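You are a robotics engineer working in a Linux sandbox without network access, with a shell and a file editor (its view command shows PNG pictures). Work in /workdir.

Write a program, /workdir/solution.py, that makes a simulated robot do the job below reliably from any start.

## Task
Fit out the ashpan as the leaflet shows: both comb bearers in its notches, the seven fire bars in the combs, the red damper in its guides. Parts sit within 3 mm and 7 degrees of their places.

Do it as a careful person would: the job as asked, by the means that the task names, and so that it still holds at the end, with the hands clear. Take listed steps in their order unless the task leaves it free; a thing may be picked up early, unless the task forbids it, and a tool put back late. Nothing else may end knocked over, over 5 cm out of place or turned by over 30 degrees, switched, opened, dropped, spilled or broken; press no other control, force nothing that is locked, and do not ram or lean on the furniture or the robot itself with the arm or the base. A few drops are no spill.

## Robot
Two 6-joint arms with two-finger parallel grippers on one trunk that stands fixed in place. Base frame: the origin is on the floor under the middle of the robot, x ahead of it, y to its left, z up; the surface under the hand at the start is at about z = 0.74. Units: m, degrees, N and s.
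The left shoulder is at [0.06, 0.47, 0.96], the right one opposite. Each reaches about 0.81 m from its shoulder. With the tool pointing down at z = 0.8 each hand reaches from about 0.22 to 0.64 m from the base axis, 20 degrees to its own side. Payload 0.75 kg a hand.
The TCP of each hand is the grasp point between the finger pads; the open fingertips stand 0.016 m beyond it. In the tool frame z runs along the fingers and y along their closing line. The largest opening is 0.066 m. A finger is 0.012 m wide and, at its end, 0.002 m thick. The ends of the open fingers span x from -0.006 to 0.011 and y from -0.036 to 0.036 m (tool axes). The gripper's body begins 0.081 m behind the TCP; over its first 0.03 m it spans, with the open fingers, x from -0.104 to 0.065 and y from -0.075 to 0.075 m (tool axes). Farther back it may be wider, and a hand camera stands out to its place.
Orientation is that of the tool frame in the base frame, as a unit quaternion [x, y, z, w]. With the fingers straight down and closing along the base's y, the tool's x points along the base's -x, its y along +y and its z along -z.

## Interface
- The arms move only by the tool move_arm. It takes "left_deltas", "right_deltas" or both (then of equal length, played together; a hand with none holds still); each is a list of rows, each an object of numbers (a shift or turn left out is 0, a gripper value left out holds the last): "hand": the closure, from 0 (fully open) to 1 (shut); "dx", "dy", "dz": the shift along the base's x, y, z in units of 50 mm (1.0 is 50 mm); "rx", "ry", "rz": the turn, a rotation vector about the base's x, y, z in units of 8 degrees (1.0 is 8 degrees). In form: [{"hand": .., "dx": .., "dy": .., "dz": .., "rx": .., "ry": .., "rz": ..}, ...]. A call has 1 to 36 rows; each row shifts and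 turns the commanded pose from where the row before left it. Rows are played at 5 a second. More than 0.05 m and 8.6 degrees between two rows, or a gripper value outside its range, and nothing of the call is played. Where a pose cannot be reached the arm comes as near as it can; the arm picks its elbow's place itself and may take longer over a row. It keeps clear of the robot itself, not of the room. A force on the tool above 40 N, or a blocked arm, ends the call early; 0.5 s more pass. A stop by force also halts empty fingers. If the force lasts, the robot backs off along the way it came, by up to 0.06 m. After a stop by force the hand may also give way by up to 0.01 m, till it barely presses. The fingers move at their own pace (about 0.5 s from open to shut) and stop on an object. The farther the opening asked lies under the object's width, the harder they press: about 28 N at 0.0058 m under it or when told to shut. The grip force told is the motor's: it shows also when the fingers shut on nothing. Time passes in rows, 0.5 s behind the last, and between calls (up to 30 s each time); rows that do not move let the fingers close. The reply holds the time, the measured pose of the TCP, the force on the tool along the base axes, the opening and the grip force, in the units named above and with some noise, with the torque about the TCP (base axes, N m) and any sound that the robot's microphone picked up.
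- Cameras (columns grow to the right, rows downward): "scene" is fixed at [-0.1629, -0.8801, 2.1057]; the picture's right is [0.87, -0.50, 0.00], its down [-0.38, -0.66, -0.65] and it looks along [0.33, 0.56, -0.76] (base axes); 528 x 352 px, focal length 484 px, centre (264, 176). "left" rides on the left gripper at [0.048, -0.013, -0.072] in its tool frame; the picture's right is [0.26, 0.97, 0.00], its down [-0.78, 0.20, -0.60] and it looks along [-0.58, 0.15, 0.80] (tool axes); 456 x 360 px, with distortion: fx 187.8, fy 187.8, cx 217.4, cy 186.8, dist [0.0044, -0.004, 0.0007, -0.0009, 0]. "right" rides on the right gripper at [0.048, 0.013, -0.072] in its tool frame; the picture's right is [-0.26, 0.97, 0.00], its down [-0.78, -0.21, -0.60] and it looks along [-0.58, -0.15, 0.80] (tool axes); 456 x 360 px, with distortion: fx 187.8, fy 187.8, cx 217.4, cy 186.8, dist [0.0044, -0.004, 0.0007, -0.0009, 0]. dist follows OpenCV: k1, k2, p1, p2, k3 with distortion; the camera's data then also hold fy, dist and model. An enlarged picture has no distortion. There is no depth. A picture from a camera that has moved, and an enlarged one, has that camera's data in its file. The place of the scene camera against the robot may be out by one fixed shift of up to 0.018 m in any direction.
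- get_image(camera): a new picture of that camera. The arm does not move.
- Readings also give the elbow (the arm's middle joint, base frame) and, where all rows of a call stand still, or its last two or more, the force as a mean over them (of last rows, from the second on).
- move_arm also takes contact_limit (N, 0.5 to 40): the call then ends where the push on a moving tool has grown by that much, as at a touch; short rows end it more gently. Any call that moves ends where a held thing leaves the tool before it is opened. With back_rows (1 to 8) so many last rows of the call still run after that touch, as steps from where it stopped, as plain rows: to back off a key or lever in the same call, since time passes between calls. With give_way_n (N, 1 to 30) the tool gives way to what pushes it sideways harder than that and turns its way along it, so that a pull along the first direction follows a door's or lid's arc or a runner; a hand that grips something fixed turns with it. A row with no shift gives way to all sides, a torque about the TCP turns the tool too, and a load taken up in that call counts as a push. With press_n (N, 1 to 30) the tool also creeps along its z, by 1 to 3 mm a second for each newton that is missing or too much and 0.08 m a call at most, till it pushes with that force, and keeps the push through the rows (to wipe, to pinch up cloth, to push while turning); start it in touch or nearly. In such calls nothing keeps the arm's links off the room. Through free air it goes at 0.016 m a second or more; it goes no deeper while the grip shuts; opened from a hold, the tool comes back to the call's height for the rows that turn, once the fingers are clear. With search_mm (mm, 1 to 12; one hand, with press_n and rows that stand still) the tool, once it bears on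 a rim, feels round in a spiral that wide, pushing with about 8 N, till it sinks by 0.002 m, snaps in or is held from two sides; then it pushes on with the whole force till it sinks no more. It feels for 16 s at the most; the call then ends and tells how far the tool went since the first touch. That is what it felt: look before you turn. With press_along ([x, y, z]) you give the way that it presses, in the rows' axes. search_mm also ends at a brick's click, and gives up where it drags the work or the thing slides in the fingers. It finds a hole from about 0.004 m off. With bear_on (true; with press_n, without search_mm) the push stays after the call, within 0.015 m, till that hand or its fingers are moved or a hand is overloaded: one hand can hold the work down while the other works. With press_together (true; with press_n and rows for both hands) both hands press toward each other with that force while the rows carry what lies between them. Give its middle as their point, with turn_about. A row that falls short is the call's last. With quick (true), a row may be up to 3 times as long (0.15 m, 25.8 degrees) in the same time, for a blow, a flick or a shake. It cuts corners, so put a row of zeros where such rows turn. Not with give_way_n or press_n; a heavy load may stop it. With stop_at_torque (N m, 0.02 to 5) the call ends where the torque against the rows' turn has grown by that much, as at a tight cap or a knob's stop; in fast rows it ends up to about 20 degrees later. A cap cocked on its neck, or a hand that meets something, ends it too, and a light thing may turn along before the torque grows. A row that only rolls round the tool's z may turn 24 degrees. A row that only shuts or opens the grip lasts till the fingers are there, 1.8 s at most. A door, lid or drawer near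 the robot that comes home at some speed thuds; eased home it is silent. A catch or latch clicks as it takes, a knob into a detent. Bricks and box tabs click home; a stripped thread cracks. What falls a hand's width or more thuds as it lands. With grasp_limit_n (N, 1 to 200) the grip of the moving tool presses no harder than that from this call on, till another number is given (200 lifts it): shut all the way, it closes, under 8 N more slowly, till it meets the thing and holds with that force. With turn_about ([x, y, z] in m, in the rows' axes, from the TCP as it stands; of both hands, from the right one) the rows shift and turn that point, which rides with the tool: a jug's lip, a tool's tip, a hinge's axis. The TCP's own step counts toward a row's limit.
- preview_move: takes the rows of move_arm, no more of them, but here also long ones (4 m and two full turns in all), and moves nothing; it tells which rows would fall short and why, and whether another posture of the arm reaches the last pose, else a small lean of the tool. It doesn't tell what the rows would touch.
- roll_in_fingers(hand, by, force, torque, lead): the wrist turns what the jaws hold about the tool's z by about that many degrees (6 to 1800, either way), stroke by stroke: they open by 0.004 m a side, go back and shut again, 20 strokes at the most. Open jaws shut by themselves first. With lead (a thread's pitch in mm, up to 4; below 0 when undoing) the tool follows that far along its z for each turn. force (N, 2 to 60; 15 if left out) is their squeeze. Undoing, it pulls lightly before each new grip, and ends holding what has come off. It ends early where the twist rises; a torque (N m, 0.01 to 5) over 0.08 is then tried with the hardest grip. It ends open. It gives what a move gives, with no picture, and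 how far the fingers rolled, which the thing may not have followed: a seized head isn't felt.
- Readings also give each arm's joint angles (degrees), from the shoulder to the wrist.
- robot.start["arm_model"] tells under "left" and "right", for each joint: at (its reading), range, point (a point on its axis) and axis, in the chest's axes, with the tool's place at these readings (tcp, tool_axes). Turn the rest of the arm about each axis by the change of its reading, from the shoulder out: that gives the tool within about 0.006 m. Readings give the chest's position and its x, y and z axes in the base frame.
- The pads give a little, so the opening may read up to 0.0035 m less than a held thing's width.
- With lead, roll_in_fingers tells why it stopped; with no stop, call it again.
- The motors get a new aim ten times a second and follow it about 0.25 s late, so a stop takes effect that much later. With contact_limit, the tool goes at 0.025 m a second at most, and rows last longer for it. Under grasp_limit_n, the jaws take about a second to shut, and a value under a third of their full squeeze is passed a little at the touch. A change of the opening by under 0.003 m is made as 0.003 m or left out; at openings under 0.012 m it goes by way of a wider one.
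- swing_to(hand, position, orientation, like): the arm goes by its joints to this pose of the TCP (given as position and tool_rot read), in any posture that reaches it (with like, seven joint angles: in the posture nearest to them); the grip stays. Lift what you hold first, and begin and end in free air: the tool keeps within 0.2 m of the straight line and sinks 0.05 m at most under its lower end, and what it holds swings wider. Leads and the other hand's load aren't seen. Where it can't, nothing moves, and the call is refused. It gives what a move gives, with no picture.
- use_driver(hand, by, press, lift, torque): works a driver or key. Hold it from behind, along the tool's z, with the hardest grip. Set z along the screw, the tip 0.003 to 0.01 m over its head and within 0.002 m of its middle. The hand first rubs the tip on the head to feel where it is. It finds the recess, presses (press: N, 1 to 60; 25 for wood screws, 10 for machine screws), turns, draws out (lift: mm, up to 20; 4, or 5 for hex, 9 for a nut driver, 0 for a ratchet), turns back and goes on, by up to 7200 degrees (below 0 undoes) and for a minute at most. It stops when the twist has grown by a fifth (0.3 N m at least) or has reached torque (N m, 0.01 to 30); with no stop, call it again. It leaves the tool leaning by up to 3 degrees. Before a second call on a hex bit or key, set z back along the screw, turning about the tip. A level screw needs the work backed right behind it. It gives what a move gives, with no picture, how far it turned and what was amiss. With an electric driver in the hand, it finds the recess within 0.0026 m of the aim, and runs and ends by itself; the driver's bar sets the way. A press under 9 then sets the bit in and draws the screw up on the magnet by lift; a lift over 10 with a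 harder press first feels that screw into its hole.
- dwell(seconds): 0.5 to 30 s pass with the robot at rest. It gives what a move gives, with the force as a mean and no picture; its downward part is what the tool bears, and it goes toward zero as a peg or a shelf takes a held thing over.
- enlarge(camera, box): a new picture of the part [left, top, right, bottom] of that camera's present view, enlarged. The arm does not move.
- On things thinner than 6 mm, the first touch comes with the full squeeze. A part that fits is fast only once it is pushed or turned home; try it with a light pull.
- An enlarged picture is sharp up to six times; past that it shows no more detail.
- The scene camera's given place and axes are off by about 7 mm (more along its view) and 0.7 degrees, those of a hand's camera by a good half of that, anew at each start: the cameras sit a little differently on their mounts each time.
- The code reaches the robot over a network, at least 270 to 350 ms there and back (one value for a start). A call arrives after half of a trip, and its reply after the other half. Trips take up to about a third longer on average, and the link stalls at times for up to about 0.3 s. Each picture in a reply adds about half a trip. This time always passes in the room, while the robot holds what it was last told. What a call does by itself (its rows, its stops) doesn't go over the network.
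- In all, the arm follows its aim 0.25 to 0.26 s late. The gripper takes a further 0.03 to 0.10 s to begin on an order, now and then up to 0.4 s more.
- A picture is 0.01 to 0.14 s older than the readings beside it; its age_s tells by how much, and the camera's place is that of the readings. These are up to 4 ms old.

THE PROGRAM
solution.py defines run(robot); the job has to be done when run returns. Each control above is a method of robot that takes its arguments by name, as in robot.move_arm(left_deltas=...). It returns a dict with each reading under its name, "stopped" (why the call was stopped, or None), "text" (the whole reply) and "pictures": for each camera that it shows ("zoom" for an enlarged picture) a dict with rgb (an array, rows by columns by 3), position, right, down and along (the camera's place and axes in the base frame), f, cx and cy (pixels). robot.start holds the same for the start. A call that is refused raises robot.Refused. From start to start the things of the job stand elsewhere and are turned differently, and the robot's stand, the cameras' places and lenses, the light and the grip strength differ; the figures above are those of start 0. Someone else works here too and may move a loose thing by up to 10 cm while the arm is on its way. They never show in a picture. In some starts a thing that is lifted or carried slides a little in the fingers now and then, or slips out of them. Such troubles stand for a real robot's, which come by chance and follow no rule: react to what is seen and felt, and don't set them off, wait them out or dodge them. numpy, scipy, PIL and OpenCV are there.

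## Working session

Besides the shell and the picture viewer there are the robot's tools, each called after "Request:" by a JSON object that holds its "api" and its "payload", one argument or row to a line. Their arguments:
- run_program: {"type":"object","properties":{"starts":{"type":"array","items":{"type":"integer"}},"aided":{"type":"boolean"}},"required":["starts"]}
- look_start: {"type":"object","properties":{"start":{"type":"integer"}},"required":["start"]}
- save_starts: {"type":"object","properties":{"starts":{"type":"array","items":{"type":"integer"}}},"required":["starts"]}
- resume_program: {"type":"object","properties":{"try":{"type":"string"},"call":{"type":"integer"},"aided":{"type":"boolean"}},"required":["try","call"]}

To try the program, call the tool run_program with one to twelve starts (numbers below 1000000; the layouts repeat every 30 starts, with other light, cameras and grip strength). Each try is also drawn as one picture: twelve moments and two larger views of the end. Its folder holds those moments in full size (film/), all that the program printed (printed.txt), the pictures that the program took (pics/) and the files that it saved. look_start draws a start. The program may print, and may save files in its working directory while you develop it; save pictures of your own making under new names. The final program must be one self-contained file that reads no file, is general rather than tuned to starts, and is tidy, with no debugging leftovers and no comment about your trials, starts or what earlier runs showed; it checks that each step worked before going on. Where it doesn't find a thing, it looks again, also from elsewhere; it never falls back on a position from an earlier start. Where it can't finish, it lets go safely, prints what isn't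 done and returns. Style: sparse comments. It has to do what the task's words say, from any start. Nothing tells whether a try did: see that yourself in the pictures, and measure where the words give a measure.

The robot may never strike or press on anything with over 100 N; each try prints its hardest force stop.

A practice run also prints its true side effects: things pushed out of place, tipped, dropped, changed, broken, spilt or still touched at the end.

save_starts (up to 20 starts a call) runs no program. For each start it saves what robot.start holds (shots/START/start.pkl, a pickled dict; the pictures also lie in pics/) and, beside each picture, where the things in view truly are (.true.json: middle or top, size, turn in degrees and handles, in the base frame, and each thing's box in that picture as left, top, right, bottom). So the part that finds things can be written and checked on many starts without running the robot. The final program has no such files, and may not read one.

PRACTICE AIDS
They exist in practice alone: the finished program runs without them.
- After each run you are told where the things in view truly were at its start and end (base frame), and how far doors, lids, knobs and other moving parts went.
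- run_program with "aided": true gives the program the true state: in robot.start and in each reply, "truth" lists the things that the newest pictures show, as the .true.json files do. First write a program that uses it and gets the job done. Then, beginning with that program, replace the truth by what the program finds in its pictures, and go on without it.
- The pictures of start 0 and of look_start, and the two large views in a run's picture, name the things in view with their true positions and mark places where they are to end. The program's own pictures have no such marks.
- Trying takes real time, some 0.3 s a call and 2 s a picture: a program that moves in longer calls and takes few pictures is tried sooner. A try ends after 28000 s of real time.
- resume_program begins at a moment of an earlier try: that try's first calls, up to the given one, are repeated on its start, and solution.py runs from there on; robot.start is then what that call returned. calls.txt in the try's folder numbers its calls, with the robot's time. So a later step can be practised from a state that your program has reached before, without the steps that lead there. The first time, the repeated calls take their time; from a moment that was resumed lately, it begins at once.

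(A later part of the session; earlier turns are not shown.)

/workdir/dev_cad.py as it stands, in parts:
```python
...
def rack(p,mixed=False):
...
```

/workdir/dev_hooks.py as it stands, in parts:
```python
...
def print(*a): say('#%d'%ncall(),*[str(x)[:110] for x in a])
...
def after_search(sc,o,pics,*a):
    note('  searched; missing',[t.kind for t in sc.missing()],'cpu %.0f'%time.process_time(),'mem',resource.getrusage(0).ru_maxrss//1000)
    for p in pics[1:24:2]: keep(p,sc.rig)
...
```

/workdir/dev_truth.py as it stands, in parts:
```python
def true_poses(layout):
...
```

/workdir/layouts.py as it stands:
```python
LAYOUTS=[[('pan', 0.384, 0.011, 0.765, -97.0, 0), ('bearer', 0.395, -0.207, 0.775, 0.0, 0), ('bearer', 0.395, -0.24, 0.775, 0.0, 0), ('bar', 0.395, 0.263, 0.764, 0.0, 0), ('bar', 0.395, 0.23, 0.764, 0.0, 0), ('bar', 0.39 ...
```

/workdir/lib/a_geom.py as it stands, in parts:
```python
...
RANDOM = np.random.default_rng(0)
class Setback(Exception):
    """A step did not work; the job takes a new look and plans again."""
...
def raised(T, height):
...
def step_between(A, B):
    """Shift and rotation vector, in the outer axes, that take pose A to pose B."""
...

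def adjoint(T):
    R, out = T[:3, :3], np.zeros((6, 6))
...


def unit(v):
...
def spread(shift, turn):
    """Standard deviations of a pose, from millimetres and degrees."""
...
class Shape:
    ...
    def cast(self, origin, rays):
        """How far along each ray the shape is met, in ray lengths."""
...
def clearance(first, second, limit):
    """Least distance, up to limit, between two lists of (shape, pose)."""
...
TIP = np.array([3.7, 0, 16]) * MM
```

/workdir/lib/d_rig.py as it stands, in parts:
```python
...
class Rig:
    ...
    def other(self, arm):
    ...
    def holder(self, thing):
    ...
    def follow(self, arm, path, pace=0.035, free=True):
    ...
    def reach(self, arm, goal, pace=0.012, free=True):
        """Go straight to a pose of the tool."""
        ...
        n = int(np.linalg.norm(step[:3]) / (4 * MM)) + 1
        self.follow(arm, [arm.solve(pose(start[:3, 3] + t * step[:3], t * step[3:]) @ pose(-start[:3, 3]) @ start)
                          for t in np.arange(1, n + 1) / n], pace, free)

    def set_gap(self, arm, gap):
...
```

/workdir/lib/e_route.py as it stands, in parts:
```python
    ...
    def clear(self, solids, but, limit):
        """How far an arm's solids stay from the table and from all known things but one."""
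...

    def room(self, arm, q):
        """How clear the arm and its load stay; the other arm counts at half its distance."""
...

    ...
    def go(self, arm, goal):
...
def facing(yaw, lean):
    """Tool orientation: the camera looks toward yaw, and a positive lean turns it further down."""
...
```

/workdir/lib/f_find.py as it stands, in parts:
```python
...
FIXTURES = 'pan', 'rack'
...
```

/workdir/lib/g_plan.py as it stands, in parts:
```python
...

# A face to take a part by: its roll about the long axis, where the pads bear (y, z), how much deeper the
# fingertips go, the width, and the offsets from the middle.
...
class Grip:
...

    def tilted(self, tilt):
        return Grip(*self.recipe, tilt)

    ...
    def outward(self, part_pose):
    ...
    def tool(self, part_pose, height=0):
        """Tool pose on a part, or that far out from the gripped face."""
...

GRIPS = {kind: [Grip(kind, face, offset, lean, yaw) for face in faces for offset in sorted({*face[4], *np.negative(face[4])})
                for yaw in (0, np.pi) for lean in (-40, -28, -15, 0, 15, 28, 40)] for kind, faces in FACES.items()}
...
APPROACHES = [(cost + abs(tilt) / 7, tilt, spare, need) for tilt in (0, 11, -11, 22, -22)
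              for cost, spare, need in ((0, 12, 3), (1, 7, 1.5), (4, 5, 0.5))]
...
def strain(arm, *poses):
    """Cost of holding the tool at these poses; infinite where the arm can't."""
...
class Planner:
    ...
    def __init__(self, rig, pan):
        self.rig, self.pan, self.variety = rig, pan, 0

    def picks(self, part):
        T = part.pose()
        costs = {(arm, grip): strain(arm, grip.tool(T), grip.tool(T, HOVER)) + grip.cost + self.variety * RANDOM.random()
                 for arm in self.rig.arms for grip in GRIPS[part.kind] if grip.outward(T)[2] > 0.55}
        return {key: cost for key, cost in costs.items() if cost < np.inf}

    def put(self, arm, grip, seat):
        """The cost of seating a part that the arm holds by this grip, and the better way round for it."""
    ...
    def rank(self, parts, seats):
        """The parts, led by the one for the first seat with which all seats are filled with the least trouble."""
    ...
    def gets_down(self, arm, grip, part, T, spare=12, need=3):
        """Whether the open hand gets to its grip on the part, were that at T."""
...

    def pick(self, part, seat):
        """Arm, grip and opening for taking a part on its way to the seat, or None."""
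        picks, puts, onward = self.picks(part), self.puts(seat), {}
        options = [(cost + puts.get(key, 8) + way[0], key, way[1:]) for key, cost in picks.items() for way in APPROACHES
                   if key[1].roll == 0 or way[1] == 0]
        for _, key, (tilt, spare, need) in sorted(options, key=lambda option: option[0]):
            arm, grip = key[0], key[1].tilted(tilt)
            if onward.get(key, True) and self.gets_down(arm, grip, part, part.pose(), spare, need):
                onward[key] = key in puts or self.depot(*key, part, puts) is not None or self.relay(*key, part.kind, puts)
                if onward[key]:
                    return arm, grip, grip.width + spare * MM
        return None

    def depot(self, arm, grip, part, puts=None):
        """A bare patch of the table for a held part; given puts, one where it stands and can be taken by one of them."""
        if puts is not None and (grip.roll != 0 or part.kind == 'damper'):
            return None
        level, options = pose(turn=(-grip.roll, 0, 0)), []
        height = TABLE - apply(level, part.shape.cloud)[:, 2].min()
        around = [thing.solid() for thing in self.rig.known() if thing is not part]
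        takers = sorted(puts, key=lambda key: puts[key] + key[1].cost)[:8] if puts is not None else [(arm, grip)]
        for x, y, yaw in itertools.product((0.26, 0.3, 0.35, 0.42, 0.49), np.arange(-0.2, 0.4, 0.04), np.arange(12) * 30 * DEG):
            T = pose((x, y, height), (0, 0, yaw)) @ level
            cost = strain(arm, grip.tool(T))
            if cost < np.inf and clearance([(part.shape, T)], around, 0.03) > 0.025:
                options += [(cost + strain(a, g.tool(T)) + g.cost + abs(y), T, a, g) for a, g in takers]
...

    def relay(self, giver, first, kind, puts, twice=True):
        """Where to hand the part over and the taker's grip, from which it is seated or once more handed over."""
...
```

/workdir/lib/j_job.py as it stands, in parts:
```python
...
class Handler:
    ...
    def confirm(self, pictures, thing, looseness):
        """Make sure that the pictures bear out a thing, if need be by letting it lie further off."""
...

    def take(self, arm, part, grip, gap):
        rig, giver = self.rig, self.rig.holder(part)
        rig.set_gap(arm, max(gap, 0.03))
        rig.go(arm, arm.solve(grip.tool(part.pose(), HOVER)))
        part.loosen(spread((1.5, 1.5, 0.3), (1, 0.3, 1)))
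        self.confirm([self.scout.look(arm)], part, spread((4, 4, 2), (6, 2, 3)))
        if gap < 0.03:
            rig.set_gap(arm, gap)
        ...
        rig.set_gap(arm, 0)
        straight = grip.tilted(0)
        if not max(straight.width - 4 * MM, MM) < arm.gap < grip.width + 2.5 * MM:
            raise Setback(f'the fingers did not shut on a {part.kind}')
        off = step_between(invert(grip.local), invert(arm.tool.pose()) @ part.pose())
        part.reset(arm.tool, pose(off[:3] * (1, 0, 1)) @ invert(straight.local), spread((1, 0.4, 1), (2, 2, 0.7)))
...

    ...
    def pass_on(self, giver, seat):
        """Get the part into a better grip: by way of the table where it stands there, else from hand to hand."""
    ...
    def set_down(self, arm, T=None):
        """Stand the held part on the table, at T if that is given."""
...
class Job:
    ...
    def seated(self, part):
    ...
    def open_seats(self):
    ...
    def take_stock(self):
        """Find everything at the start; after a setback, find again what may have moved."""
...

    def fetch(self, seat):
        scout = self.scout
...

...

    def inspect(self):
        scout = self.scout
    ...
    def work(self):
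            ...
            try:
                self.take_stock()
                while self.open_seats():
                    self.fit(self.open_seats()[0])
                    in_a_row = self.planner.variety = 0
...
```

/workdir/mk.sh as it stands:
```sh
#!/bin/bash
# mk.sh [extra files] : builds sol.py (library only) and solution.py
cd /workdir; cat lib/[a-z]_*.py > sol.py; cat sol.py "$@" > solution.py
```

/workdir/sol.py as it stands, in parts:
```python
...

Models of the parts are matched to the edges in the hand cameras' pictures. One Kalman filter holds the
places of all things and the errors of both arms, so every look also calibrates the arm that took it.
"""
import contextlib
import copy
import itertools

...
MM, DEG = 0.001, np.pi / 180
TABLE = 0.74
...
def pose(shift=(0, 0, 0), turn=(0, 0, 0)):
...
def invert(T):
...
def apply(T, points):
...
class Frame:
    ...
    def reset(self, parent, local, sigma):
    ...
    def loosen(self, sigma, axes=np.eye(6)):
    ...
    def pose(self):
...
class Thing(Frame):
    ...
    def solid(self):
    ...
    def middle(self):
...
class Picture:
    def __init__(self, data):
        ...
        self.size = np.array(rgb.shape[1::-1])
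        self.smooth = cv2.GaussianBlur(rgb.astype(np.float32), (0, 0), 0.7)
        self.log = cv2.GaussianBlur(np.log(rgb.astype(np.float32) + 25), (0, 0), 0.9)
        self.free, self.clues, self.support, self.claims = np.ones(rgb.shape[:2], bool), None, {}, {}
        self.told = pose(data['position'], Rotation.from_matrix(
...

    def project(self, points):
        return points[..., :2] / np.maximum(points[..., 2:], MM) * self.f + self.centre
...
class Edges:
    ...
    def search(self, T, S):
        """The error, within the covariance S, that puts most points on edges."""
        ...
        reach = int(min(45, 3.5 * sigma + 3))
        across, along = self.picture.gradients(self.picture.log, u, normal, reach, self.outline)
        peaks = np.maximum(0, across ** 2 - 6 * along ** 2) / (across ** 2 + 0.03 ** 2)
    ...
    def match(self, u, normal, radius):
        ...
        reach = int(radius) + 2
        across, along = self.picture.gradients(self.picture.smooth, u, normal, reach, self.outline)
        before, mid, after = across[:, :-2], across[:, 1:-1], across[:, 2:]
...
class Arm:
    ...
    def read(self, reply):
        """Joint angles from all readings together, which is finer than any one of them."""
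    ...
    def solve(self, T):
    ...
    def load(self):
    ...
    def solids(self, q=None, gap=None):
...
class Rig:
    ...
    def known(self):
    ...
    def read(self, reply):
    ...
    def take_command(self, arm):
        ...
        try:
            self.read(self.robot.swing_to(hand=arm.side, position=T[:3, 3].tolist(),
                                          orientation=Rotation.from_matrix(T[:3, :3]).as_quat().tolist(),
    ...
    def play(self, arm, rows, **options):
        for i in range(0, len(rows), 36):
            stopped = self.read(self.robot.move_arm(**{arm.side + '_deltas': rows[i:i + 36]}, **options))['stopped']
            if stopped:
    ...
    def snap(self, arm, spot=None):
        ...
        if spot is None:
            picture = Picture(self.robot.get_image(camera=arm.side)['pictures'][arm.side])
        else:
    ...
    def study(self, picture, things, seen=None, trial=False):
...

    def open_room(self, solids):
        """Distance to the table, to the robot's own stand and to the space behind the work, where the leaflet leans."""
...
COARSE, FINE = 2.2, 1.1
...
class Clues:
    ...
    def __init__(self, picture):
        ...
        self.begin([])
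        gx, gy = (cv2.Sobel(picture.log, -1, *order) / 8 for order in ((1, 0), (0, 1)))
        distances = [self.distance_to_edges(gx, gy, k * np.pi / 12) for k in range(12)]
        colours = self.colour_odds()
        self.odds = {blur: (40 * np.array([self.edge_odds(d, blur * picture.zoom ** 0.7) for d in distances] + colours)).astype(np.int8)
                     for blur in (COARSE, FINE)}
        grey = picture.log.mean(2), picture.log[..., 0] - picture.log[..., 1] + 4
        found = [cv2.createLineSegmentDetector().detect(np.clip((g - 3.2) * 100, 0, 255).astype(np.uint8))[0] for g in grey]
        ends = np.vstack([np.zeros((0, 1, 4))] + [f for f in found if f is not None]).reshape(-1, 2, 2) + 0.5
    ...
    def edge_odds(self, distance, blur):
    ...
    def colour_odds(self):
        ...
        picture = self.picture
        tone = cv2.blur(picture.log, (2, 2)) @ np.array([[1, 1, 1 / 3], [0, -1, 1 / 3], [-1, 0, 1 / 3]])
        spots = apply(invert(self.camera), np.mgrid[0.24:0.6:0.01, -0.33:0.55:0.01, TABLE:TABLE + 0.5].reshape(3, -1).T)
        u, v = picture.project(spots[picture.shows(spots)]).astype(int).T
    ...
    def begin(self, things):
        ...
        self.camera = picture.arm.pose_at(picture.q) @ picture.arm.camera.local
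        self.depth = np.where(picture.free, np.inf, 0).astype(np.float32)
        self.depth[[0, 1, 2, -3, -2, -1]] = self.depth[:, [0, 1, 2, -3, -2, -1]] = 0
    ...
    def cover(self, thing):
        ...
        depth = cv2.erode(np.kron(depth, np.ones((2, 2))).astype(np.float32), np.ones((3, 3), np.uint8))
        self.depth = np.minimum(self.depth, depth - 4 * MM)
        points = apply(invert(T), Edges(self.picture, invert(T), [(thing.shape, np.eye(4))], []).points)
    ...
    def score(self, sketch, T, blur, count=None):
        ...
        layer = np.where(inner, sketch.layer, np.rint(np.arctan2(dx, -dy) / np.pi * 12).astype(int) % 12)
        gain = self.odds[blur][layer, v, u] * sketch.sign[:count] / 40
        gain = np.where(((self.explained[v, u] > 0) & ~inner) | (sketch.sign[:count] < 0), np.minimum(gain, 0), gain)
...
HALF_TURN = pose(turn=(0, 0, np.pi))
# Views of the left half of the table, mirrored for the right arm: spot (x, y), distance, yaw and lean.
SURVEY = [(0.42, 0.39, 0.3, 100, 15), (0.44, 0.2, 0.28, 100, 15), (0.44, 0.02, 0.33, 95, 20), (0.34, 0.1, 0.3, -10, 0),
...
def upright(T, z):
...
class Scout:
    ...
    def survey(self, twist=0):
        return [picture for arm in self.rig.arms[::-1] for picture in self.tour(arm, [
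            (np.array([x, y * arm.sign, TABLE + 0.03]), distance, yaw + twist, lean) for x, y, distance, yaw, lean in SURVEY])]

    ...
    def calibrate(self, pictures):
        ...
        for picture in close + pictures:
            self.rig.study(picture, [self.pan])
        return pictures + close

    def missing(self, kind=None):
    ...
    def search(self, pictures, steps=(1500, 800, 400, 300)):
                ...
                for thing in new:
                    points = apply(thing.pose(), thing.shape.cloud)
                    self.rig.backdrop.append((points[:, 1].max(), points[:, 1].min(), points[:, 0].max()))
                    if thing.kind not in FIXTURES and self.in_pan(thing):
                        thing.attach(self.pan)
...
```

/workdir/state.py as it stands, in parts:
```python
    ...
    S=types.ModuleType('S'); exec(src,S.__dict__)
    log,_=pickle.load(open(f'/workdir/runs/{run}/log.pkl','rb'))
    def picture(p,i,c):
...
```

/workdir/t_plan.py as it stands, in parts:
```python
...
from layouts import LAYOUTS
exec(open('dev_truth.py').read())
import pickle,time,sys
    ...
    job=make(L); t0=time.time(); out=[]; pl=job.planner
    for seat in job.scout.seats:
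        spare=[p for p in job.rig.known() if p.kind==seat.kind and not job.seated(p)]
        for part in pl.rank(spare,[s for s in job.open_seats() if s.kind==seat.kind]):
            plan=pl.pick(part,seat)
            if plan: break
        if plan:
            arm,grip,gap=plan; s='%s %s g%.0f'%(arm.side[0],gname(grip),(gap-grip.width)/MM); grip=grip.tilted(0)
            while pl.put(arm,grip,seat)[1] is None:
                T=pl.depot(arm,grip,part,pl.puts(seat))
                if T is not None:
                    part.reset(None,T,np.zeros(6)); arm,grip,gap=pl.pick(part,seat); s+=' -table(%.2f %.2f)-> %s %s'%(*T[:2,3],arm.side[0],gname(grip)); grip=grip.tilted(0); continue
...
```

View /workdir/v/a.png

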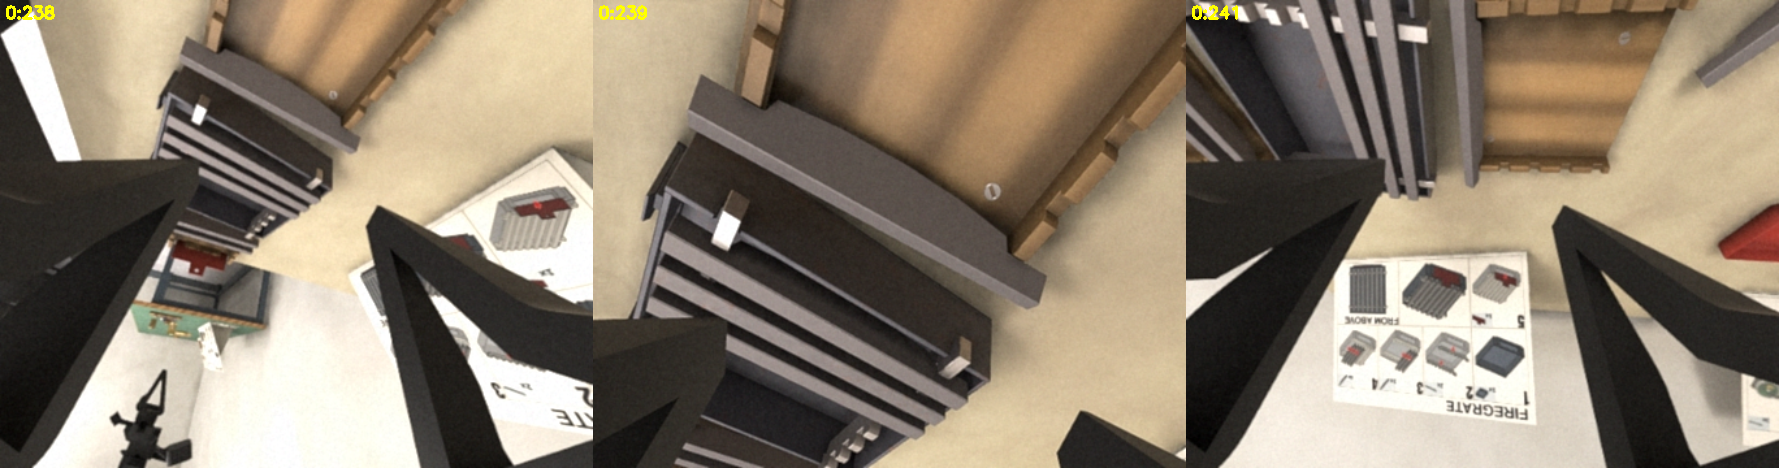

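```bash
cd /workdir && cp -r lib old022_lib && python - <<'E'
import re
def sub(f,a,b,n=1):
    s=open('lib/'+f).read(); assert s.count(a)>=1,(f,a); 
    if n==1: assert s.count(a)==1,(f,a,s.count(a))
    open('lib/'+f,'w').write(s.replace(a,b))
sub('a_geom.py','import contextlib\nimport copy\n','import collections\nimport contextlib\nimport copy\nimport functools\n')
sub('b_belief.py','''        self.smooth = cv2.GaussianBlur(rgb.astype(np.float32), (0, 0), 0.7)
        self.log = cv2.GaussianBlur(np.log(rgb.astype(np.float32) + 25), (0, 0), 0.9)
''','')
sub('b_belief.py','''    def project(self, points):''','''    @functools.lru_cache(2)
    def smooth(self):
        return cv2.GaussianBlur(self.rgb.astype(np.float32), (0, 0), 0.7)

    @functools.lru_cache(2)
    def log(self):
        return cv2.GaussianBlur(np.log(self.rgb.astype(np.float32) + 25), (0, 0), 0.9)

    def project(self, points):''')
sub('b_belief.py','self.picture.log,','self.picture.log(),')
sub('b_belief.py','self.picture.smooth,','self.picture.smooth(),')
sub('f_find.py','cv2.Sobel(picture.log,','cv2.Sobel(picture.log(),')
sub('f_find.py','''        self.odds = {blur: (40 * np.array([self.edge_odds(d, blur * picture.zoom ** 0.7) for d in distances] + colours)).astype(np.int8)
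                     for blur in (COARSE, FINE)}
        grey = picture.log.mean(2), picture.log[..., 0] - picture.log[..., 1] + 4
''','''        self.odds = {}
        for blur in (COARSE, FINE):
            odds = np.array([self.edge_odds(d, blur * picture.zoom ** 0.7) for d in distances] + colours)
            self.odds[blur] = (40 * odds[:, ::int(blur), ::int(blur)]).astype(np.int8)
        grey = picture.log().mean(2), picture.log()[..., 0] - picture.log()[..., 1] + 4
''')
sub('f_find.py','cv2.blur(picture.log, (2, 2))','cv2.blur(picture.log(), (2, 2))')
sub('f_find.py','-0.33:0.55:0.01','-0.21:0.55:0.01')
sub('f_find.py','''        gain = self.odds[blur][layer, v, u] * sketch.sign[:count] / 40''','''        gain = self.odds[blur][layer, v // int(blur), u // int(blur)] * sketch.sign[:count] / 40''')
sub('f_find.py','np.inf, 0).astype(np.float32)','np.inf, 0).astype(np.float16)')
sub('f_find.py','self.depth = np.minimum(self.depth, depth - 4 * MM)','self.depth = np.minimum(self.depth, (depth - 4 * MM).astype(np.float16))')
sub('h_scout.py','''            (np.array([x, y * arm.sign, TABLE + 0.03]), distance, yaw + twist, lean) for x, y, distance, yaw, lean in SURVEY])]''',
'''            (np.array([x, y * max(arm.sign, -0.8), TABLE + 0.03]), distance, yaw + twist, lean) for x, y, distance, yaw, lean in SURVEY])]''')
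sub('h_scout.py','''# Views of the left half of the table, mirrored for the right arm:''','''# Views of the left part of the table, mirrored for the narrower right part:''')
sub('h_scout.py','''            self.rig.study(picture, [self.pan])
        return pictures + close''','''            self.rig.study(picture, [self.pan])
        self.rig.note_room(self.pan)
        return pictures + close''')
sub('h_scout.py','''                    points = apply(thing.pose(), thing.shape.cloud)
                    self.rig.backdrop.append((points[:, 1].max(), points[:, 1].min(), points[:, 0].max()))
''','''                    self.rig.note_room(thing)
''')
sub('e_route.py','''    def open_room(self, solids):''','''    def note_room(self, thing):
        """Where a thing of the job stands, the leaflet does not."""
        points = apply(thing.pose(), thing.shape.cloud)
        self.backdrop.append((points[:, 1].max(), points[:, 1].min(), points[:, 0].max()))

    def on_table(self, shape, T):
        """Whether a thing at T keeps off the table's near and right edges, which run close by the racks."""
        low = apply(T, shape.cloud).min(0)[:2]
        return any((low > rack.middle()[:2] - (0.18, 0.11)).all() for rack in self.known() if rack.kind == 'rack')

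    def open_room(self, solids):''')
E
./mk.sh; cat > t_find.py <<'E'
"""replay the first survey of runs with the present library"""
import sol as S, sys, pickle, time, resource
from sol import *
from layouts import LAYOUTS
exec(open('dev_truth.py').read())
np.set_printoptions(precision=1,suppress=True,linewidth=200)
def pictures_of(run,job,upto=None):
    """pictures in the order taken, whatever moves lay between"""
    log=pickle.load(open(f'runs/{run}/log.pkl','rb'))[0]
    return log
for run in sys.argv[1:]:
    log=pickle.load(open(f'runs/{run}/log.pkl','rb'))[0][:100]
    class R:
        start=log[0][2]; i=0
        def get_image(s,**k):
            r=log[s.i][2]; return {'pictures':{c:{**p,'rgb':cv2.imdecode(np.frombuffer(p['rgb'],np.uint8),1)} for c,p in r['pictures'].items()}}
        enlarge=get_image
    robot=R(); job=Job(robot); rig,scout=job.rig,job.scout
    def shots():
        for robot.i,(name,k,r) in enumerate(log):
            if name in('move_arm','swing_to') and isinstance(r,dict):
                if any('hand' in row and row['hand']>0 for rows in k.values() if isinstance(rows,list) for row in rows if isinstance(row,dict)): return
                q=[a.joints.q for a in rig.arms]; rig.read(r)
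                for a,q0 in zip(rig.arms,q): a.joints.loosen(np.full(6,0.04*DEG*np.sqrt(np.abs(a.joints.q-q0).max())))
            if name in('get_image','enlarge'): yield scout.look(rig.arms[k['camera']=='right'],None if name=='get_image' else np.array([.4,0,.75]))
    t0=time.process_time(); pics=list(shots()); sides=[p.arm.side for p in pics]
    n=len(pics)-2*(len(pics)-36)//2; first,close=pics[:36],pics[36:]
    scout.circle=lambda *a: close
    scout.search(scout.calibrate(first))
    truth=true_poses(int(run.split('start')[1])%30); gauge=scout.pan.pose()@invert(truth[[k for k,_ in truth].index('pan')][1])
    errs=[min(np.linalg.norm(apply(gauge@T,t.shape.middle)-t.middle()) for k,T in truth if k==t.kind)/MM for t in rig.known()]
    print(run,len(pics),'missing',[t.kind for t in scout.missing()],np.array(errs),'cpu %.0f'%(time.process_time()-t0),'mem',resource.getrusage(0).ru_maxrss//1000,flush=True)
E
(python t_find.py 021_start15 021_start3 > /tmp/a & python t_find.py 021_start11 021_start14; wait; cat /tmp/a)
```

```text
021_start11 44 missing [] [0.  1.6 1.  0.1 0.9 0.2 1.2 1.  1.1 0.6 1.4 1.6 0.3] cpu 80 mem 478
021_start14 48 missing [] [0.  2.7 2.5 1.6 1.8 1.4 1.3 1.6 1.5 2.4 1.8 2.  1.6] cpu 48 mem 478
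021_start15 44 missing [] [0.  1.7 1.6 1.7 1.9 1.5 1.6 1.4 1.1 2.1 2.7 1.9 1.2] cpu 70 mem 463
021_start3 46 missing [] [0.  1.8 1.2 1.5 1.3 1.1 1.  1.5 1.8 1.  1.3 2.8 1.7] cpu 58 mem 489/workdir/sol.py:946: RuntimeWarning: overflow encountered in cast
  self.depth = np.minimum(self.depth, (depth - 4 * MM).astype(np.float16))
/workdir/sol.py:946: RuntimeWarning: overflow encountered in cast
  self.depth = np.minimum(self.depth, (depth - 4 * MM).astype(np.float16))
```

```bash
cd /workdir && python - <<'E'
def sub(f,a,b):
    s=open('lib/'+f).read(); assert s.count(a)==1,(f,a,s.count(a))
    open('lib/'+f,'w').write(s.replace(a,b))
sub('f_find.py','np.where(picture.free, np.inf, 0).astype(np.float16)','np.where(picture.free, 9, 0).astype(np.float16)')
sub('f_find.py','np.minimum(self.depth, (depth - 4 * MM).astype(np.float16))','np.minimum(self.depth, depth - 4 * MM).astype(np.float16)')
s=open('lib/g_plan.py').read()
a=s.index('# A face to take'); b=s.index('    def tilted')
s=s[:a]+'''# A face to take a thing by: its roll about the long axis, where the pads bear (y, z), how much deeper the
# fingertips go, the width, and the offsets from the middle.
Face = collections.namedtuple('Face', 'roll bearing depth width offsets cost swivel', defaults=(0, 0))
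FACES = {'bar': [Face(0, (0, 0), 9, 12, (0, 15, 28)), Face(180, (0, -15), 3, 9, (0, 14))]
         + [Face(roll, (0, -13.7), 3.3, 27, (0, 14, 24)) for roll in (82, -82)],
         'bearer': [Face(0, (0, -8), 8, 8, (0, 10.5, 21, 31.5)), Face(0, (0, -5.5), 5.5, 8, (10.5, 31.5), 1),
                    Face(180, (0, -17), 7, 8, (0, 21))] + [Face(roll, (0, -12.5), 3, 25, (10.5, 31.5)) for roll in (90, -90)],
         'damper': [Face(0, (0, -6), 6, 3, (0, 8)), Face(0, (0, -31), 7, 3, (36,), 1)]
         + [Face(roll, (0, -46), 1, 44, (32,)) for roll in (90, -90)],
         'pan': [Face(0, (89.6, 46), 6, 2.8, (0, 12, 24, 36), 0, swivel) for swivel in (0, 180)]
         + [Face(0, (79.6, 46), 6, 2.8, (0, 12, 24, 36, 48), 0, swivel) for swivel in (90, -90)]}
EASY_OFFSET = {'bar': 9, 'bearer': 20, 'damper': 25, 'pan': 100}
HOVER = 0.06


class Grip:
    """A pose of the tool on a thing. Begun with a tilt, it rolls the thing into line as the fingers shut."""

    def __init__(self, kind, face, offset, lean, yaw, tilt=0):
        self.recipe = kind, face, offset, lean, yaw
        self.roll, self.width = face.roll * DEG, (face.width + 2 * face.depth * np.sin(abs(tilt) * DEG)) * MM
        self.pinch = (pose(turn=(0, 0, face.swivel * DEG)) @ pose(np.r_[0, face.bearing] * MM, (self.roll, 0, 0))
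                      @ pose(turn=(0, 0, yaw)) @ pose((-offset * MM, 0, 0), (tilt * DEG, 0, 0)))
        sunk = face.depth - 4.9 * np.sin(abs(lean) * DEG) * (0.4 if face.roll == 0 else 1)
        self.local = self.pinch @ pose(np.array([-np.tan(lean * DEG), 0, -1]) * sunk * MM) @ facing(0, lean * DEG) @ pose(-TIP)
        self.cost = (offset / EASY_OFFSET[kind]) ** 2 + ((lean - 20) / 35) ** 2 + max(0, abs(lean) - 30) / 12 + face.cost

'''+s[b:]
open('lib/g_plan.py','w').write(s)
sub('g_plan.py','sorted({*face[4], *np.negative(face[4])})','sorted({*face.offsets, *np.negative(face.offsets)})')
sub('g_plan.py','''        self.rig, self.pan, self.variety = rig, pan, 0

    def picks(self, part):
        T = part.pose()
        costs = {(arm, grip): strain(arm, grip.tool(T), grip.tool(T, HOVER)) + grip.cost + self.variety * RANDOM.random()
                 for arm in self.rig.arms for grip in GRIPS[part.kind] if grip.outward(T)[2] > 0.55}
''','''        self.rig, self.pan, self.variety, self.pan_home = rig, pan, 0, None

    def picks(self, part, T=None, dearest=np.inf):
        T = part.pose() if T is None else T
        costs = {(arm, grip): strain(arm, grip.tool(T), grip.tool(T, HOVER)) + grip.cost + self.variety * RANDOM.random()
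                 for arm in self.rig.arms for grip in GRIPS[part.kind] if grip.cost < dearest and grip.outward(T)[2] > 0.55}
''')
s=open('lib/g_plan.py').read()
a=s.index('    def pick(self, part, seat):'); b=s.index('    def depot(')
s=s[:a]+'''    def pick(self, part, seat):
        """Arm, grip and opening for taking a part on its way to the seat or else to the table; None if there is no way."""
        puts, onward = self.puts(seat) if seat.kind == part.kind else None, {}
        if puts == {} or any(self.rig.apart(part, raised(part.pose(), h * MM), 0) < -2 * MM for h in (9, 18, 30)):
            return None
        options = [(cost + (puts or {}).get(key, 8) + way[0], key, way[1:]) for key, cost in self.picks(part).items()
                   for way in APPROACHES if key[1].roll == 0 or way[1] == 0]
        for _, key, (tilt, spare, need) in sorted(options, key=lambda option: option[0]):
            arm, grip = key[0], key[1].tilted(tilt)
            if onward.get(key, True) and self.gets_down(arm, grip, part, part.pose(), spare, need):
                onward[key] = (key in (puts or {}) or self.depot(*key, part, puts) is not None
                               or puts and self.relay(*key, part.kind, puts))
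                if onward[key]:
                    return arm, grip, grip.width + spare * MM
        return None

'''+s[b:]
s=s.replace('''        around = [thing.solid() for thing in self.rig.known() if thing is not part]
        takers =''','''        takers =''')
s=s.replace('''            if cost < np.inf and clearance([(part.shape, T)], around, 0.03) > 0.025:''','''            if cost < np.inf and self.rig.on_table(part.shape, T) and self.rig.apart(part, T, 0.03) > 0.025:''')
s=s.replace('(0.26, 0.3, 0.35, 0.42, 0.49)','(0.26, 0.285, 0.31, 0.35, 0.42, 0.49)')
s+='''
    # ------------------------------------------------------------ sliding things

    def trouble(self, T, seats):
        """The cost of the hardest of these seats, were the pan at T."""
        return max(min([20] + [strain(arm, grip.tool(T @ seat.locals[0]), grip.tool(T @ seat.hover @ seat.locals[0])) + grip.cost
                               for arm in self.rig.arms for grip in GRIPS[seat.kind] if grip.roll == 0 and grip.cost < 3])
                   for seat in seats)

    def pull(self, seats):
        """Arm, grip and goal for sliding the pan, by a little, to where these seats are in reach; None if it should stay."""
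        rig, now = self.rig, self.pan.pose()
        trouble, options = self.trouble(now, seats), []
        if trouble < 5:
            return None
        if self.pan_home is None:
            self.pan_home = now
        for x, y, yaw in itertools.product((-15, -30, -37, -43), (-24, -12, 0, 12, 24), range(-24, 25, 6)):
            T = pose(self.pan_home[:3, 3] + (x * MM, y * MM, 0), (0, 0, yaw * DEG)) @ pose(-self.pan_home[:3, 3]) @ self.pan_home
            step = step_between(now, T)
            room = min(rig.apart(self.pan, part_way(now, step, t), 8 * MM) for t in (0.4, 0.7, 1))
            if np.hypot(x, y) < 45 and room > 2 * MM:
                cost = self.trouble(T, seats[:2] + seats[2:3] + seats[-2:]) + abs(yaw) / 40 - room / (5 * MM)
                options.append((cost, T, step))
        for _, T, step in sorted(options, key=lambda option: option[0])[:8]:
            if self.trouble(T, seats) < trouble - 1.5:
                # A sliding pan turns about its middle as if its friction lay on a ring of this radius.
                line = np.r_[step[:2], 0], 0.065 ** 2 * step[5]
                grips = [(cost + abs(np.cross(apply(now, grip.pinch[:3, 3]) - now[:3, 3], line[0])[2] - line[1])
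                          / np.linalg.norm(line[0]) / (8 * MM) + (grip.pinch[:3, 3] @ now[:3, :3].T @ line[0] < 0) * 5, arm, grip)
                         for (arm, grip), cost in self.picks(self.pan).items()]
                for _, arm, grip in sorted(grips, key=lambda option: option[0])[:40]:
                    if self.gets_down(arm, grip, self.pan, now) and self.gets_down(arm, grip, self.pan, T):
                        return arm, grip, T
        return None

    def drags(self, part):
        """The shifts along which a part can be slid, shortest first."""
        rig, T, shifts = self.rig, part.pose(), []
        least = min(-MM, rig.apart(part, raised(T, 2 * MM), 0))
        for angle in np.arctan2(T[1, 0], T[0, 0]) + np.arange(12) * 30 * DEG:
            for shift in np.arange(1, 19)[:, None] * 8 * MM * (np.cos(angle), np.sin(angle), 0):
                U = pose(shift) @ T
                if (rig.apart(part, raised(U, 2 * MM), 0) < least or rig.open_room([(part.shape, raised(U, 0.01))]) < 0
                        or not rig.on_table(part.shape, U) and shift[:2] @ (1, 2) < 0):
                    break
                shifts.append(shift)
        return sorted(shifts, key=lambda shift: np.linalg.norm(shift) + 0.01 * self.variety * RANDOM.random())

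    def rescue(self, part):
        """For a part that no grip gets at: arm, pose of the shut fingertips on it and the shift that frees it, or None."""
        shifts = self.drags(part)
        for shift in shifts:
            U = pose(shift) @ part.pose()
            picks = self.picks(part, U, 3)
            if any(self.gets_down(*key, part, U) for key in sorted(picks, key=picks.get)[:12]):
                touch = self.touch(part, shift)
                if touch:
                    return *touch, shift
        for shift in RANDOM.permutation(shifts)[:12]:
            touch = self.touch(part, shift)
            if touch:
                return *touch, shift
        return None

    def touch(self, part, shift):
        """The arm and the tool's pose with which to press on a part so that it follows the shift."""
        rig, T, options = self.rig, part.pose(), []
        for offset in np.arange(-3, 4) * 0.02:
            above = apply(T, part.shape.middle + (offset, 0, 0)) + (0, 0, 0.1)
            drop = part.shape.cast(apply(invert(T), above), -T[2:3, :3])[0]
            arm_of_force = offset * T[:3, 0]
            cost = (np.linalg.norm(np.cross(arm_of_force, unit(shift))) - 0.3 * arm_of_force @ unit(shift)) / 0.01 + (offset / 0.04) ** 2
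            for arm, yaw, lean in itertools.product(rig.arms, range(0, 360, 30), (-30, -15, 0, 15, 30)) if drop < 1 else ():
                U = pose(above - (0, 0, drop - 4.9 * MM * np.sin(abs(lean) * DEG))) @ facing(yaw * DEG, lean * DEG) @ pose(-TIP)
                options.append((cost + (lean / 20) ** 2 + strain(arm, U, raised(U, HOVER), pose(shift) @ U), arm, U))
        for cost, arm, U in sorted(options, key=lambda option: option[0])[:200]:
            if cost < np.inf and all(rig.clear(arm.solids(arm.solve(V), 0), part, 3 * MM) > 2 * MM
                                     for V in (U, raised(U, 0.02), pose(shift / 2) @ U, pose(shift) @ U)):
                return arm, invert(T) @ U
        return None
'''
s=s.replace("                cost = self.trouble(T, seats[:2] + seats[2:3] + seats[-2:])","                cost = self.trouble(T, seats[:3] + seats[3:][-2:])")
open('lib/g_plan.py','w').write(s)
sub('a_geom.py','''def adjoint(T):''','''def part_way(T, step, share):
    return pose(T[:3, 3] + share * step[:3], share * step[3:]) @ pose(-T[:3, 3]) @ T


def adjoint(T):''')
sub('d_rig.py','''        self.follow(arm, [arm.solve(pose(start[:3, 3] + t * step[:3], t * step[3:]) @ pose(-start[:3, 3]) @ start)
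                          for t in np.arange(1, n + 1) / n], pace, free)
''','''        self.follow(arm, [arm.solve(part_way(start, step, t)) for t in np.arange(1, n + 1) / n], pace, free)

    def slide(self, arm, goal):
        """Move the tool against friction, making up for how far it trails; then ease off and tell the shift made."""
        start, aim = arm.tool.pose(), goal
        for _ in range(3):
            self.reach(arm, aim, pace=0.006, free=False)
            miss = np.r_[(goal - arm.tool.pose())[:2, 3], 0]
            if np.linalg.norm(miss) < 2 * MM:
                break
            aim = pose(unit(miss) * min(np.linalg.norm(miss), 0.01)) @ aim
        self.reach(arm, arm.tool.pose(), free=False)
        return arm.tool.pose() @ invert(start)
''')
sub('e_route.py','''    def room(self, arm, q):''','''    def apart(self, thing, T, limit):
        """How far a thing at the pose T would stay from all others that it doesn't carry."""
        return clearance([(thing.shape, T)], [t.solid() for t in self.known() if thing not in (t, t.parent)], limit)

    def room(self, arm, q):''')
sub('j_job.py','''    def take(self, arm, part, grip, gap):
        rig, giver = self.rig, self.rig.holder(part)
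        rig.set_gap(arm, max(gap, 0.03))
        rig.go(arm, arm.solve(grip.tool(part.pose(), HOVER)))
        part.loosen(spread((1.5, 1.5, 0.3), (1, 0.3, 1)))
        self.confirm([self.scout.look(arm)], part, spread((4, 4, 2), (6, 2, 3)))
''','''    def approach(self, arm, thing, T, gap):
        """Take the open hand to a pose above a thing, and measure the thing from there."""
        if not self.rig.holder(thing):
            self.scout.park(self.rig.other(arm))
        self.rig.set_gap(arm, max(gap, 0.03))
        self.rig.go(arm, arm.solve(T))
        free = np.ones(6) if thing.kind not in FIXTURES else np.array([1, 1, 0, 0, 0, 1])
        thing.loosen(spread((1.5, 1.5, 0.3), (1, 0.3, 1)) * free)
        self.confirm([self.scout.look(arm)], thing, spread((4, 4, 2), (6, 2, 3)) * free)

    def shut_on(self, arm, part, grip, gap):
        rig = self.rig
        self.approach(arm, part, grip.tool(part.pose(), HOVER), gap)
''')
sub('j_job.py','''        straight = grip.tilted(0)
        if not max(straight.width - 4 * MM, MM) < arm.gap < grip.width + 2.5 * MM:
            raise Setback(f'the fingers did not shut on a {part.kind}')
''','''        if not max(grip.tilted(0).width - 4 * MM, MM) < arm.gap < grip.width + 2.5 * MM:
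            raise Setback(f'the fingers did not shut on a {part.kind}')

    def pull_pan(self, arm, grip, goal):
        rig, pan = self.rig, self.pan
        self.shut_on(arm, pan, grip, grip.width + 0.012)
        moved = rig.slide(arm, goal @ invert(pan.pose()) @ arm.tool.pose())
        pan.reset(None, upright(moved @ pan.pose(), TABLE), spread((4, 4, 0.3), (0.1, 0.1, 4)))
        rig.set_gap(arm, grip.width + 0.012)
        rig.reach(arm, raised(arm.tool.pose(), HOVER), pace=0.02)

    def drag(self, arm, part, touch, shift):
        """Slide a part under the shut fingertips; the soft arm presses by being sent a little too low."""
        rig = self.rig
        self.approach(arm, part, raised(part.pose() @ touch, HOVER), 0)
        rig.set_gap(arm, 0)
        rig.reach(arm, raised(part.pose() @ touch, 0.01))
        pressed = raised(part.pose() @ touch, -9 * MM)
        rig.reach(arm, pressed, pace=0.006, free=False)
        moved = rig.slide(arm, pose(shift) @ pressed)
        part.reset(None, pose(shift) @ part.pose(), spread(3, (6, 2, 4)))
        rig.reach(arm, raised(arm.tool.pose(), HOVER))

    def take(self, arm, part, grip, gap):
        rig, giver, straight = self.rig, self.rig.holder(part), grip.tilted(0)
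        self.shut_on(arm, part, grip, gap)
''')
sub('j_job.py','''        moved = rig.slide(arm, pose(shift) @ pressed)''','''        rig.slide(arm, pose(shift) @ pressed)''')
s=open('lib/j_job.py').read()
a=s.index('    def fetch(self, seat):'); b=s.index('    def inspect(')
s=s[:a]+'''    def strays(self):
        """Parts that lie loose in or on the pan."""
        return [part for part in self.rig.known() if part.kind not in FIXTURES and self.scout.in_pan(part)
                and not self.seated(part) and not self.rig.holder(part)]

    def fetch(self, seat):
        """Take a part for the seat, or a stray one off the pan; if none can be gripped, slide one clear."""
        parts = self.strays()
        if not parts:
            parts = [part for part in self.rig.known() if part.kind == seat.kind and not self.seated(part)]
            if not parts:
                raise Setback(f'no {seat.kind} is in sight')
            parts = self.planner.rank(parts, [s for s in self.open_seats() if s.kind == seat.kind])
        for part in parts:
            self.spot, plan = part.middle(), self.planner.pick(part, seat)
            if plan:
                return self.handler.take(plan[0], part, *plan[1:])
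        for part in parts if self.planner.puts(seat) else ():
            self.spot, plan = part.middle(), self.planner.rescue(part)
            if plan:
                self.handler.drag(plan[0], part, *plan[1:])
                self.spot = part.middle()
                return self.take_stock()
        raise Setback(f'no grip takes a {seat.kind} to its seat')

    def draw_in(self):
        """Slide the pan a little nearer where some of its seats are out of reach."""
        for _ in range(2):
            if not self.scout.pan.known:
                raise Setback('the ashpan is not in sight')
            plan = self.open_seats() and not any(arm.held for arm in self.rig.arms) and self.planner.pull(self.open_seats())
            if not plan:
                return
            self.spot = self.scout.pan.middle()
            self.handler.pull_pan(*plan)
            self.take_stock()

    def fit(self, seat):
        for _ in range(8):
            arm = next((arm for arm in self.rig.arms if arm.held), None)
            if arm is None:
                self.fetch(seat)
            elif arm.held.kind != seat.kind or self.strays():
                self.handler.set_down(arm)
            else:
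                local = self.planner.put(arm, arm.grip, seat)[1]
                if local is not None:
                    self.spot = self.scout.pan.middle()
                    return self.handler.put(arm, seat, local)
                self.handler.pass_on(arm, seat)
        raise Setback(f'no hand can seat {seat.name}')

'''+s[b:]
s=s.replace('''                self.take_stock()
                while''','''                self.take_stock()
                self.draw_in()
                while''')
open('lib/j_job.py','w').write(s)
s=open('t_plan.py').read()
s=s.replace('''    for seat in job.scout.seats:
        spare''','''    p=pl.pull(job.scout.seats)
    if p:
        out.append('PULL %s %s sw%d %s %.0fs'%(p[0].side[0],gname(p[1]),p[1].recipe[1].swivel,(step_between(pl.pan.pose(),p[2])/spread(1,1))[[0,1,5]],time.time()-t0)); pl.pan.local=p[2]
    for seat in job.scout.seats:
        spare''').replace('''            if plan: break
''','''            if plan: break
        if not plan:
            t1=time.time(); r=pl.rescue(part)
            if r:
                out.append('DRAG %s at %s by %s %.0fs'%(r[0].side[0],apply(r[1],TIP)/MM,r[2]/MM,time.time()-t1)); part.local=pose(r[2])@part.local; plan=pl.pick(part,seat)
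''')
open('t_plan.py','w').write(s)
E
./mk.sh; (python t_plan.py "[8,25,2]" > /tmp/a & python t_plan.py "[18,11,27]"; wait; cat /tmp/a)
```

```text
18 12s PULL l o-48 l28 sw90 [-43.  12.  18.] 6s | r o0 l28 | r o-32 l28 | r o0 l28 | l o0 l28 | l o0 l28 | l o0 l28 | l o0 l28 | l r-82 o24 l0 g7 => o-15 l40 -table(0.31 0.16)-> l o0 l28 | r o0 l15 -table(0.31 -0.12)-> l o0 l40 | r o0 l28
11 7s r o-21 l28 | r o-10 l0 -table(0.31 -0.08)-> l o-10 l28 | l o0 l15 | l o0 l15 | l o0 l15 | l o0 l15 | l o0 l28 | r o0 l28 | r o0 l28 | r o0 l15
27 9s r o-21 l28 | r o0 l15 | r o0 l15 | r o0 l15 | l o0 l15 -table(0.28 0.04)-> r o0 l15 | l o0 l15 -table(0.28 0.00)-> r o0 l15 | l o0 l40 | l o0 l28 | l o0 l28 | r o-8 l40
8 12s PULL l o36 l15 sw0 [-43.   0.  -6.] 6s | r o-21 l28 | r o32 l-15 | l o0 l28 | l o0 l28 | l o0 l28 | l o0 l28 | l o0 l28 | r o0 l15 -table(0.28 -0.04)-> l o0 l28 | l o0 l-15 | r o-8 l40
25 16s r o-21 l28 | r o0 l15 | r o0 l15 | l o15 l28 | l o0 l28 | l o0 l15 | l o0 l15 | l o0 l15 | DRAG r at [ 20.    -4.08 -13.43] by [55.99  0.98  0.  ] 1s | FAIL [ 0.43 -0.1 ] picks 52 puts 106 | r o-8 l28
2 7s r o0 l15 | r o-10 l15 t11 -table(0.35 -0.16)-> l r0' o-10 l40 | l o0 l15 | l o0 l15 | l o0 l28 | l o0 l28 | l o0 l40 g7 | r o0 l15 | r o0 l15 | r o0 l15
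```

```bash
cd /workdir && python - <<'E'
def sub(f,a,b):
    s=open('lib/'+f).read(); assert s.count(a)==1,(f,a,s.count(a))
    open('lib/'+f,'w').write(s.replace(a,b))
s=open('lib/g_plan.py').read()
a=s.index('    def pick(self, part, seat):'); b=s.index('    def depot(')
s=s[:a]+'''    def onward(self, part, puts):
        """A test of whether an arm's grip leads on to one of the puts; without puts, to the table."""
        @functools.cache
        def test(arm, grip):
            return ((arm, grip) in (puts or {}) or self.depot(arm, grip, part, puts) is not None
                    or puts and self.relay(arm, grip, part.kind, puts))
        return test

    def pick(self, part, puts):
        """Arm, grip and opening for taking a part, or None."""
        if any(self.rig.apart(part, raised(part.pose(), height * MM), 0) < -2 * MM for height in (9, 18, 30)):
            return None
        onward = self.onward(part, puts)
        options = [(cost + (puts or {}).get(key, 8) + way[0], key, way[1:]) for key, cost in self.picks(part).items()
                   for way in APPROACHES if key[1].roll == 0 or way[1] == 0]
        for _, (arm, grip), (tilt, spare, need) in sorted(options, key=lambda option: option[0]):
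            tilted = grip.tilted(tilt)
            if self.gets_down(arm, tilted, part, part.pose(), spare, need) and onward(arm, grip):
                return arm, tilted, tilted.width + spare * MM
        return None

'''+s[b:]
open('lib/g_plan.py','w').write(s)
sub('g_plan.py','''    def rescue(self, part):''','''    def rescue(self, part, puts):''')
sub('g_plan.py','''        shifts = self.drags(part)
''','''        shifts, onward = self.drags(part), self.onward(part, puts)
''')
sub('g_plan.py','''            picks = self.picks(part, U, 3)
            if any(self.gets_down(*key, part, U) for key in sorted(picks, key=picks.get)[:12]):''','''            picks = self.picks(part, U, 9)
            if any(self.gets_down(*key, part, U) and onward(*key) for key in sorted(picks, key=picks.get)[:50]):''')
sub('j_job.py','''        parts = self.strays()
        if not parts:''','''        parts, puts = self.strays(), self.planner.puts(seat)
        if not puts:
            raise Setback(f'no hand reaches the place of {seat.name}')
        if not parts:''')
sub('j_job.py','self.planner.pick(part, seat)','self.planner.pick(part, puts if part.kind == seat.kind else None)')
sub('j_job.py','''        for part in parts if self.planner.puts(seat) else ():
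            self.spot, plan = part.middle(), self.planner.rescue(part)''','''        for part in parts:
            self.spot, plan = part.middle(), self.planner.rescue(part, puts if part.kind == seat.kind else None)''')
s=open('t_plan.py').read().replace('pl.pick(part,seat)','pl.pick(part,pl.puts(seat))').replace('pl.rescue(part)','pl.rescue(part,pl.puts(seat))')
open('t_plan.py','w').write(s)
E
./mk.sh; python t_plan.py "[25]"
```

```text
25 20s r o-21 l28 | r o0 l15 | r o0 l15 | l o15 l28 | l o0 l28 | l o0 l15 | l o0 l15 | l o0 l15 | DRAG r at [  0.    -5.34 -13.25] by [-7.    3.88  0.  ] 4s | FAIL [ 0.37 -0.1 ] picks 64 puts 106 | r o-8 l28
```

```bash
cd /workdir && cat > t_25.py <<'E'
from t_plan import *
job=make(25); pl=job.planner; rig=job.rig; seat=job.scout.seats[8]
part=[t for t in rig.things if t.kind=='bar' and abs(t.pose()[2,2])<.5][0]
for t in rig.things:
    if t.kind in('bar','bearer') and t is not part: t.known=False
puts=pl.puts(seat); on=pl.onward(part,puts)
print(part.middle(),[ (t.kind,round(clearance([part.solid()],[t.solid()],.05)/MM,1)) for t in rig.known() if t is not part])
for s in pl.drags(part):
    U=pose(s)@part.pose(); p=pl.picks(part,U,99)
    ok=[k for k in sorted(p,key=p.get) if pl.gets_down(*k,part,U)]
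    print(s/MM,len(p),len(ok),[(k[0].side[0],gname(k[1]),round(k[1].cost,1),bool(on(*k))) for k in ok if on(*k)][:3])
E
python t_25.py
```

```text
[ 0.37 -0.11  0.74] [('pan', np.float64(7.3)), ('rack', np.float64(-0.2)), ('rack', 50.0), ('damper', 50.0)]
[8.   0.14 0.  ] 61 0 []
[6.86 4.12 0.  ] 60 0 []
[3.88 7.   0.  ] 61 0 []
[-0.14  8.    0.  ] 62 0 []
[-4.12  6.86  0.  ] 63 0 []
[-7.    3.88  0.  ] 64 0 []
[-8.   -0.14  0.  ] 64 0 []
[16.    0.28  0.  ] 59 0 []
[13.71  8.24  0.  ] 57 0 []
[-13.99   7.76   0.  ] 64 0 []
[-16.    -0.28   0.  ] 65 0 []
[24.    0.42  0.  ] 57 0 []
[-24.    -0.42   0.  ] 67 0 []
[32.    0.56  0.  ] 56 0 []
[-32.    -0.56   0.  ] 68 0 []
[39.99  0.7   0.  ] 55 0 []
[-39.99  -0.7    0.  ] 69 0 []
[47.99  0.84  0.  ] 53 0 []
[55.99  0.98  0.  ] 52 0 []
[63.99  1.12  0.  ] 50 0 []
[71.99  1.26  0.  ] 48 0 []
[79.99  1.4   0.  ] 47 0 []
[87.99  1.54  0.  ] 45 0 []
[95.99  1.68  0.  ] 44 0 []
[103.98   1.82   0.  ] 43 0 []
```

```bash
cd /workdir && python - <<'E'
def sub(f,a,b):
    s=open('lib/'+f).read(); assert s.count(a)==1,(f,a,s.count(a))
    open('lib/'+f,'w').write(s.replace(a,b))
sub('g_plan.py','least = min(-MM, rig.apart(part, raised(T, 2 * MM), 0))','least = rig.apart(part, raised(T, 2 * MM), 0) - 1.5 * MM')
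sub('g_plan.py','np.arange(12) * 30 * DEG:\n            for shift','np.r_[-3, 3, 177, 183, 0:360:30] * DEG:\n            for shift')
E
./mk.sh; python t_25.py | grep -v " 0 \[\]" ; python t_25.py | tail -12;  python t_plan.py "[25]"
```

```text
[ 0.37 -0.11  0.74] [('pan', np.float64(7.3)), ('rack', np.float64(-0.2)), ('rack', 50.0), ('damper', 50.0)]
[71.82  5.02  0.  ] 47 0 []
[-71.96   2.51   0.  ] 70 0 []
[71.99  1.26  0.  ] 48 0 []
[-71.99  -1.26   0.  ] 70 0 []
[79.81  5.58  0.  ] 46 0 []
[79.99  1.4   0.  ] 47 0 []
[87.79  6.14  0.  ] 45 0 []
[87.99  1.54  0.  ] 45 0 []
[95.77  6.7   0.  ] 44 0 []
[95.99  1.68  0.  ] 44 0 []
[103.75   7.25   0.  ] 43 0 []
[103.98   1.82   0.  ] 43 0 []
25 24s r o-21 l28 | r o0 l15 | r o0 l15 | l o15 l28 | l o0 l28 | l o0 l15 | l o0 l15 | l o0 l15 | DRAG r at [ 20.    -4.08 -13.43] by [103.98   1.82   0.  ] 9s | FAIL [ 0.48 -0.1 ] picks 43 puts 106 | r o-8 l28
```

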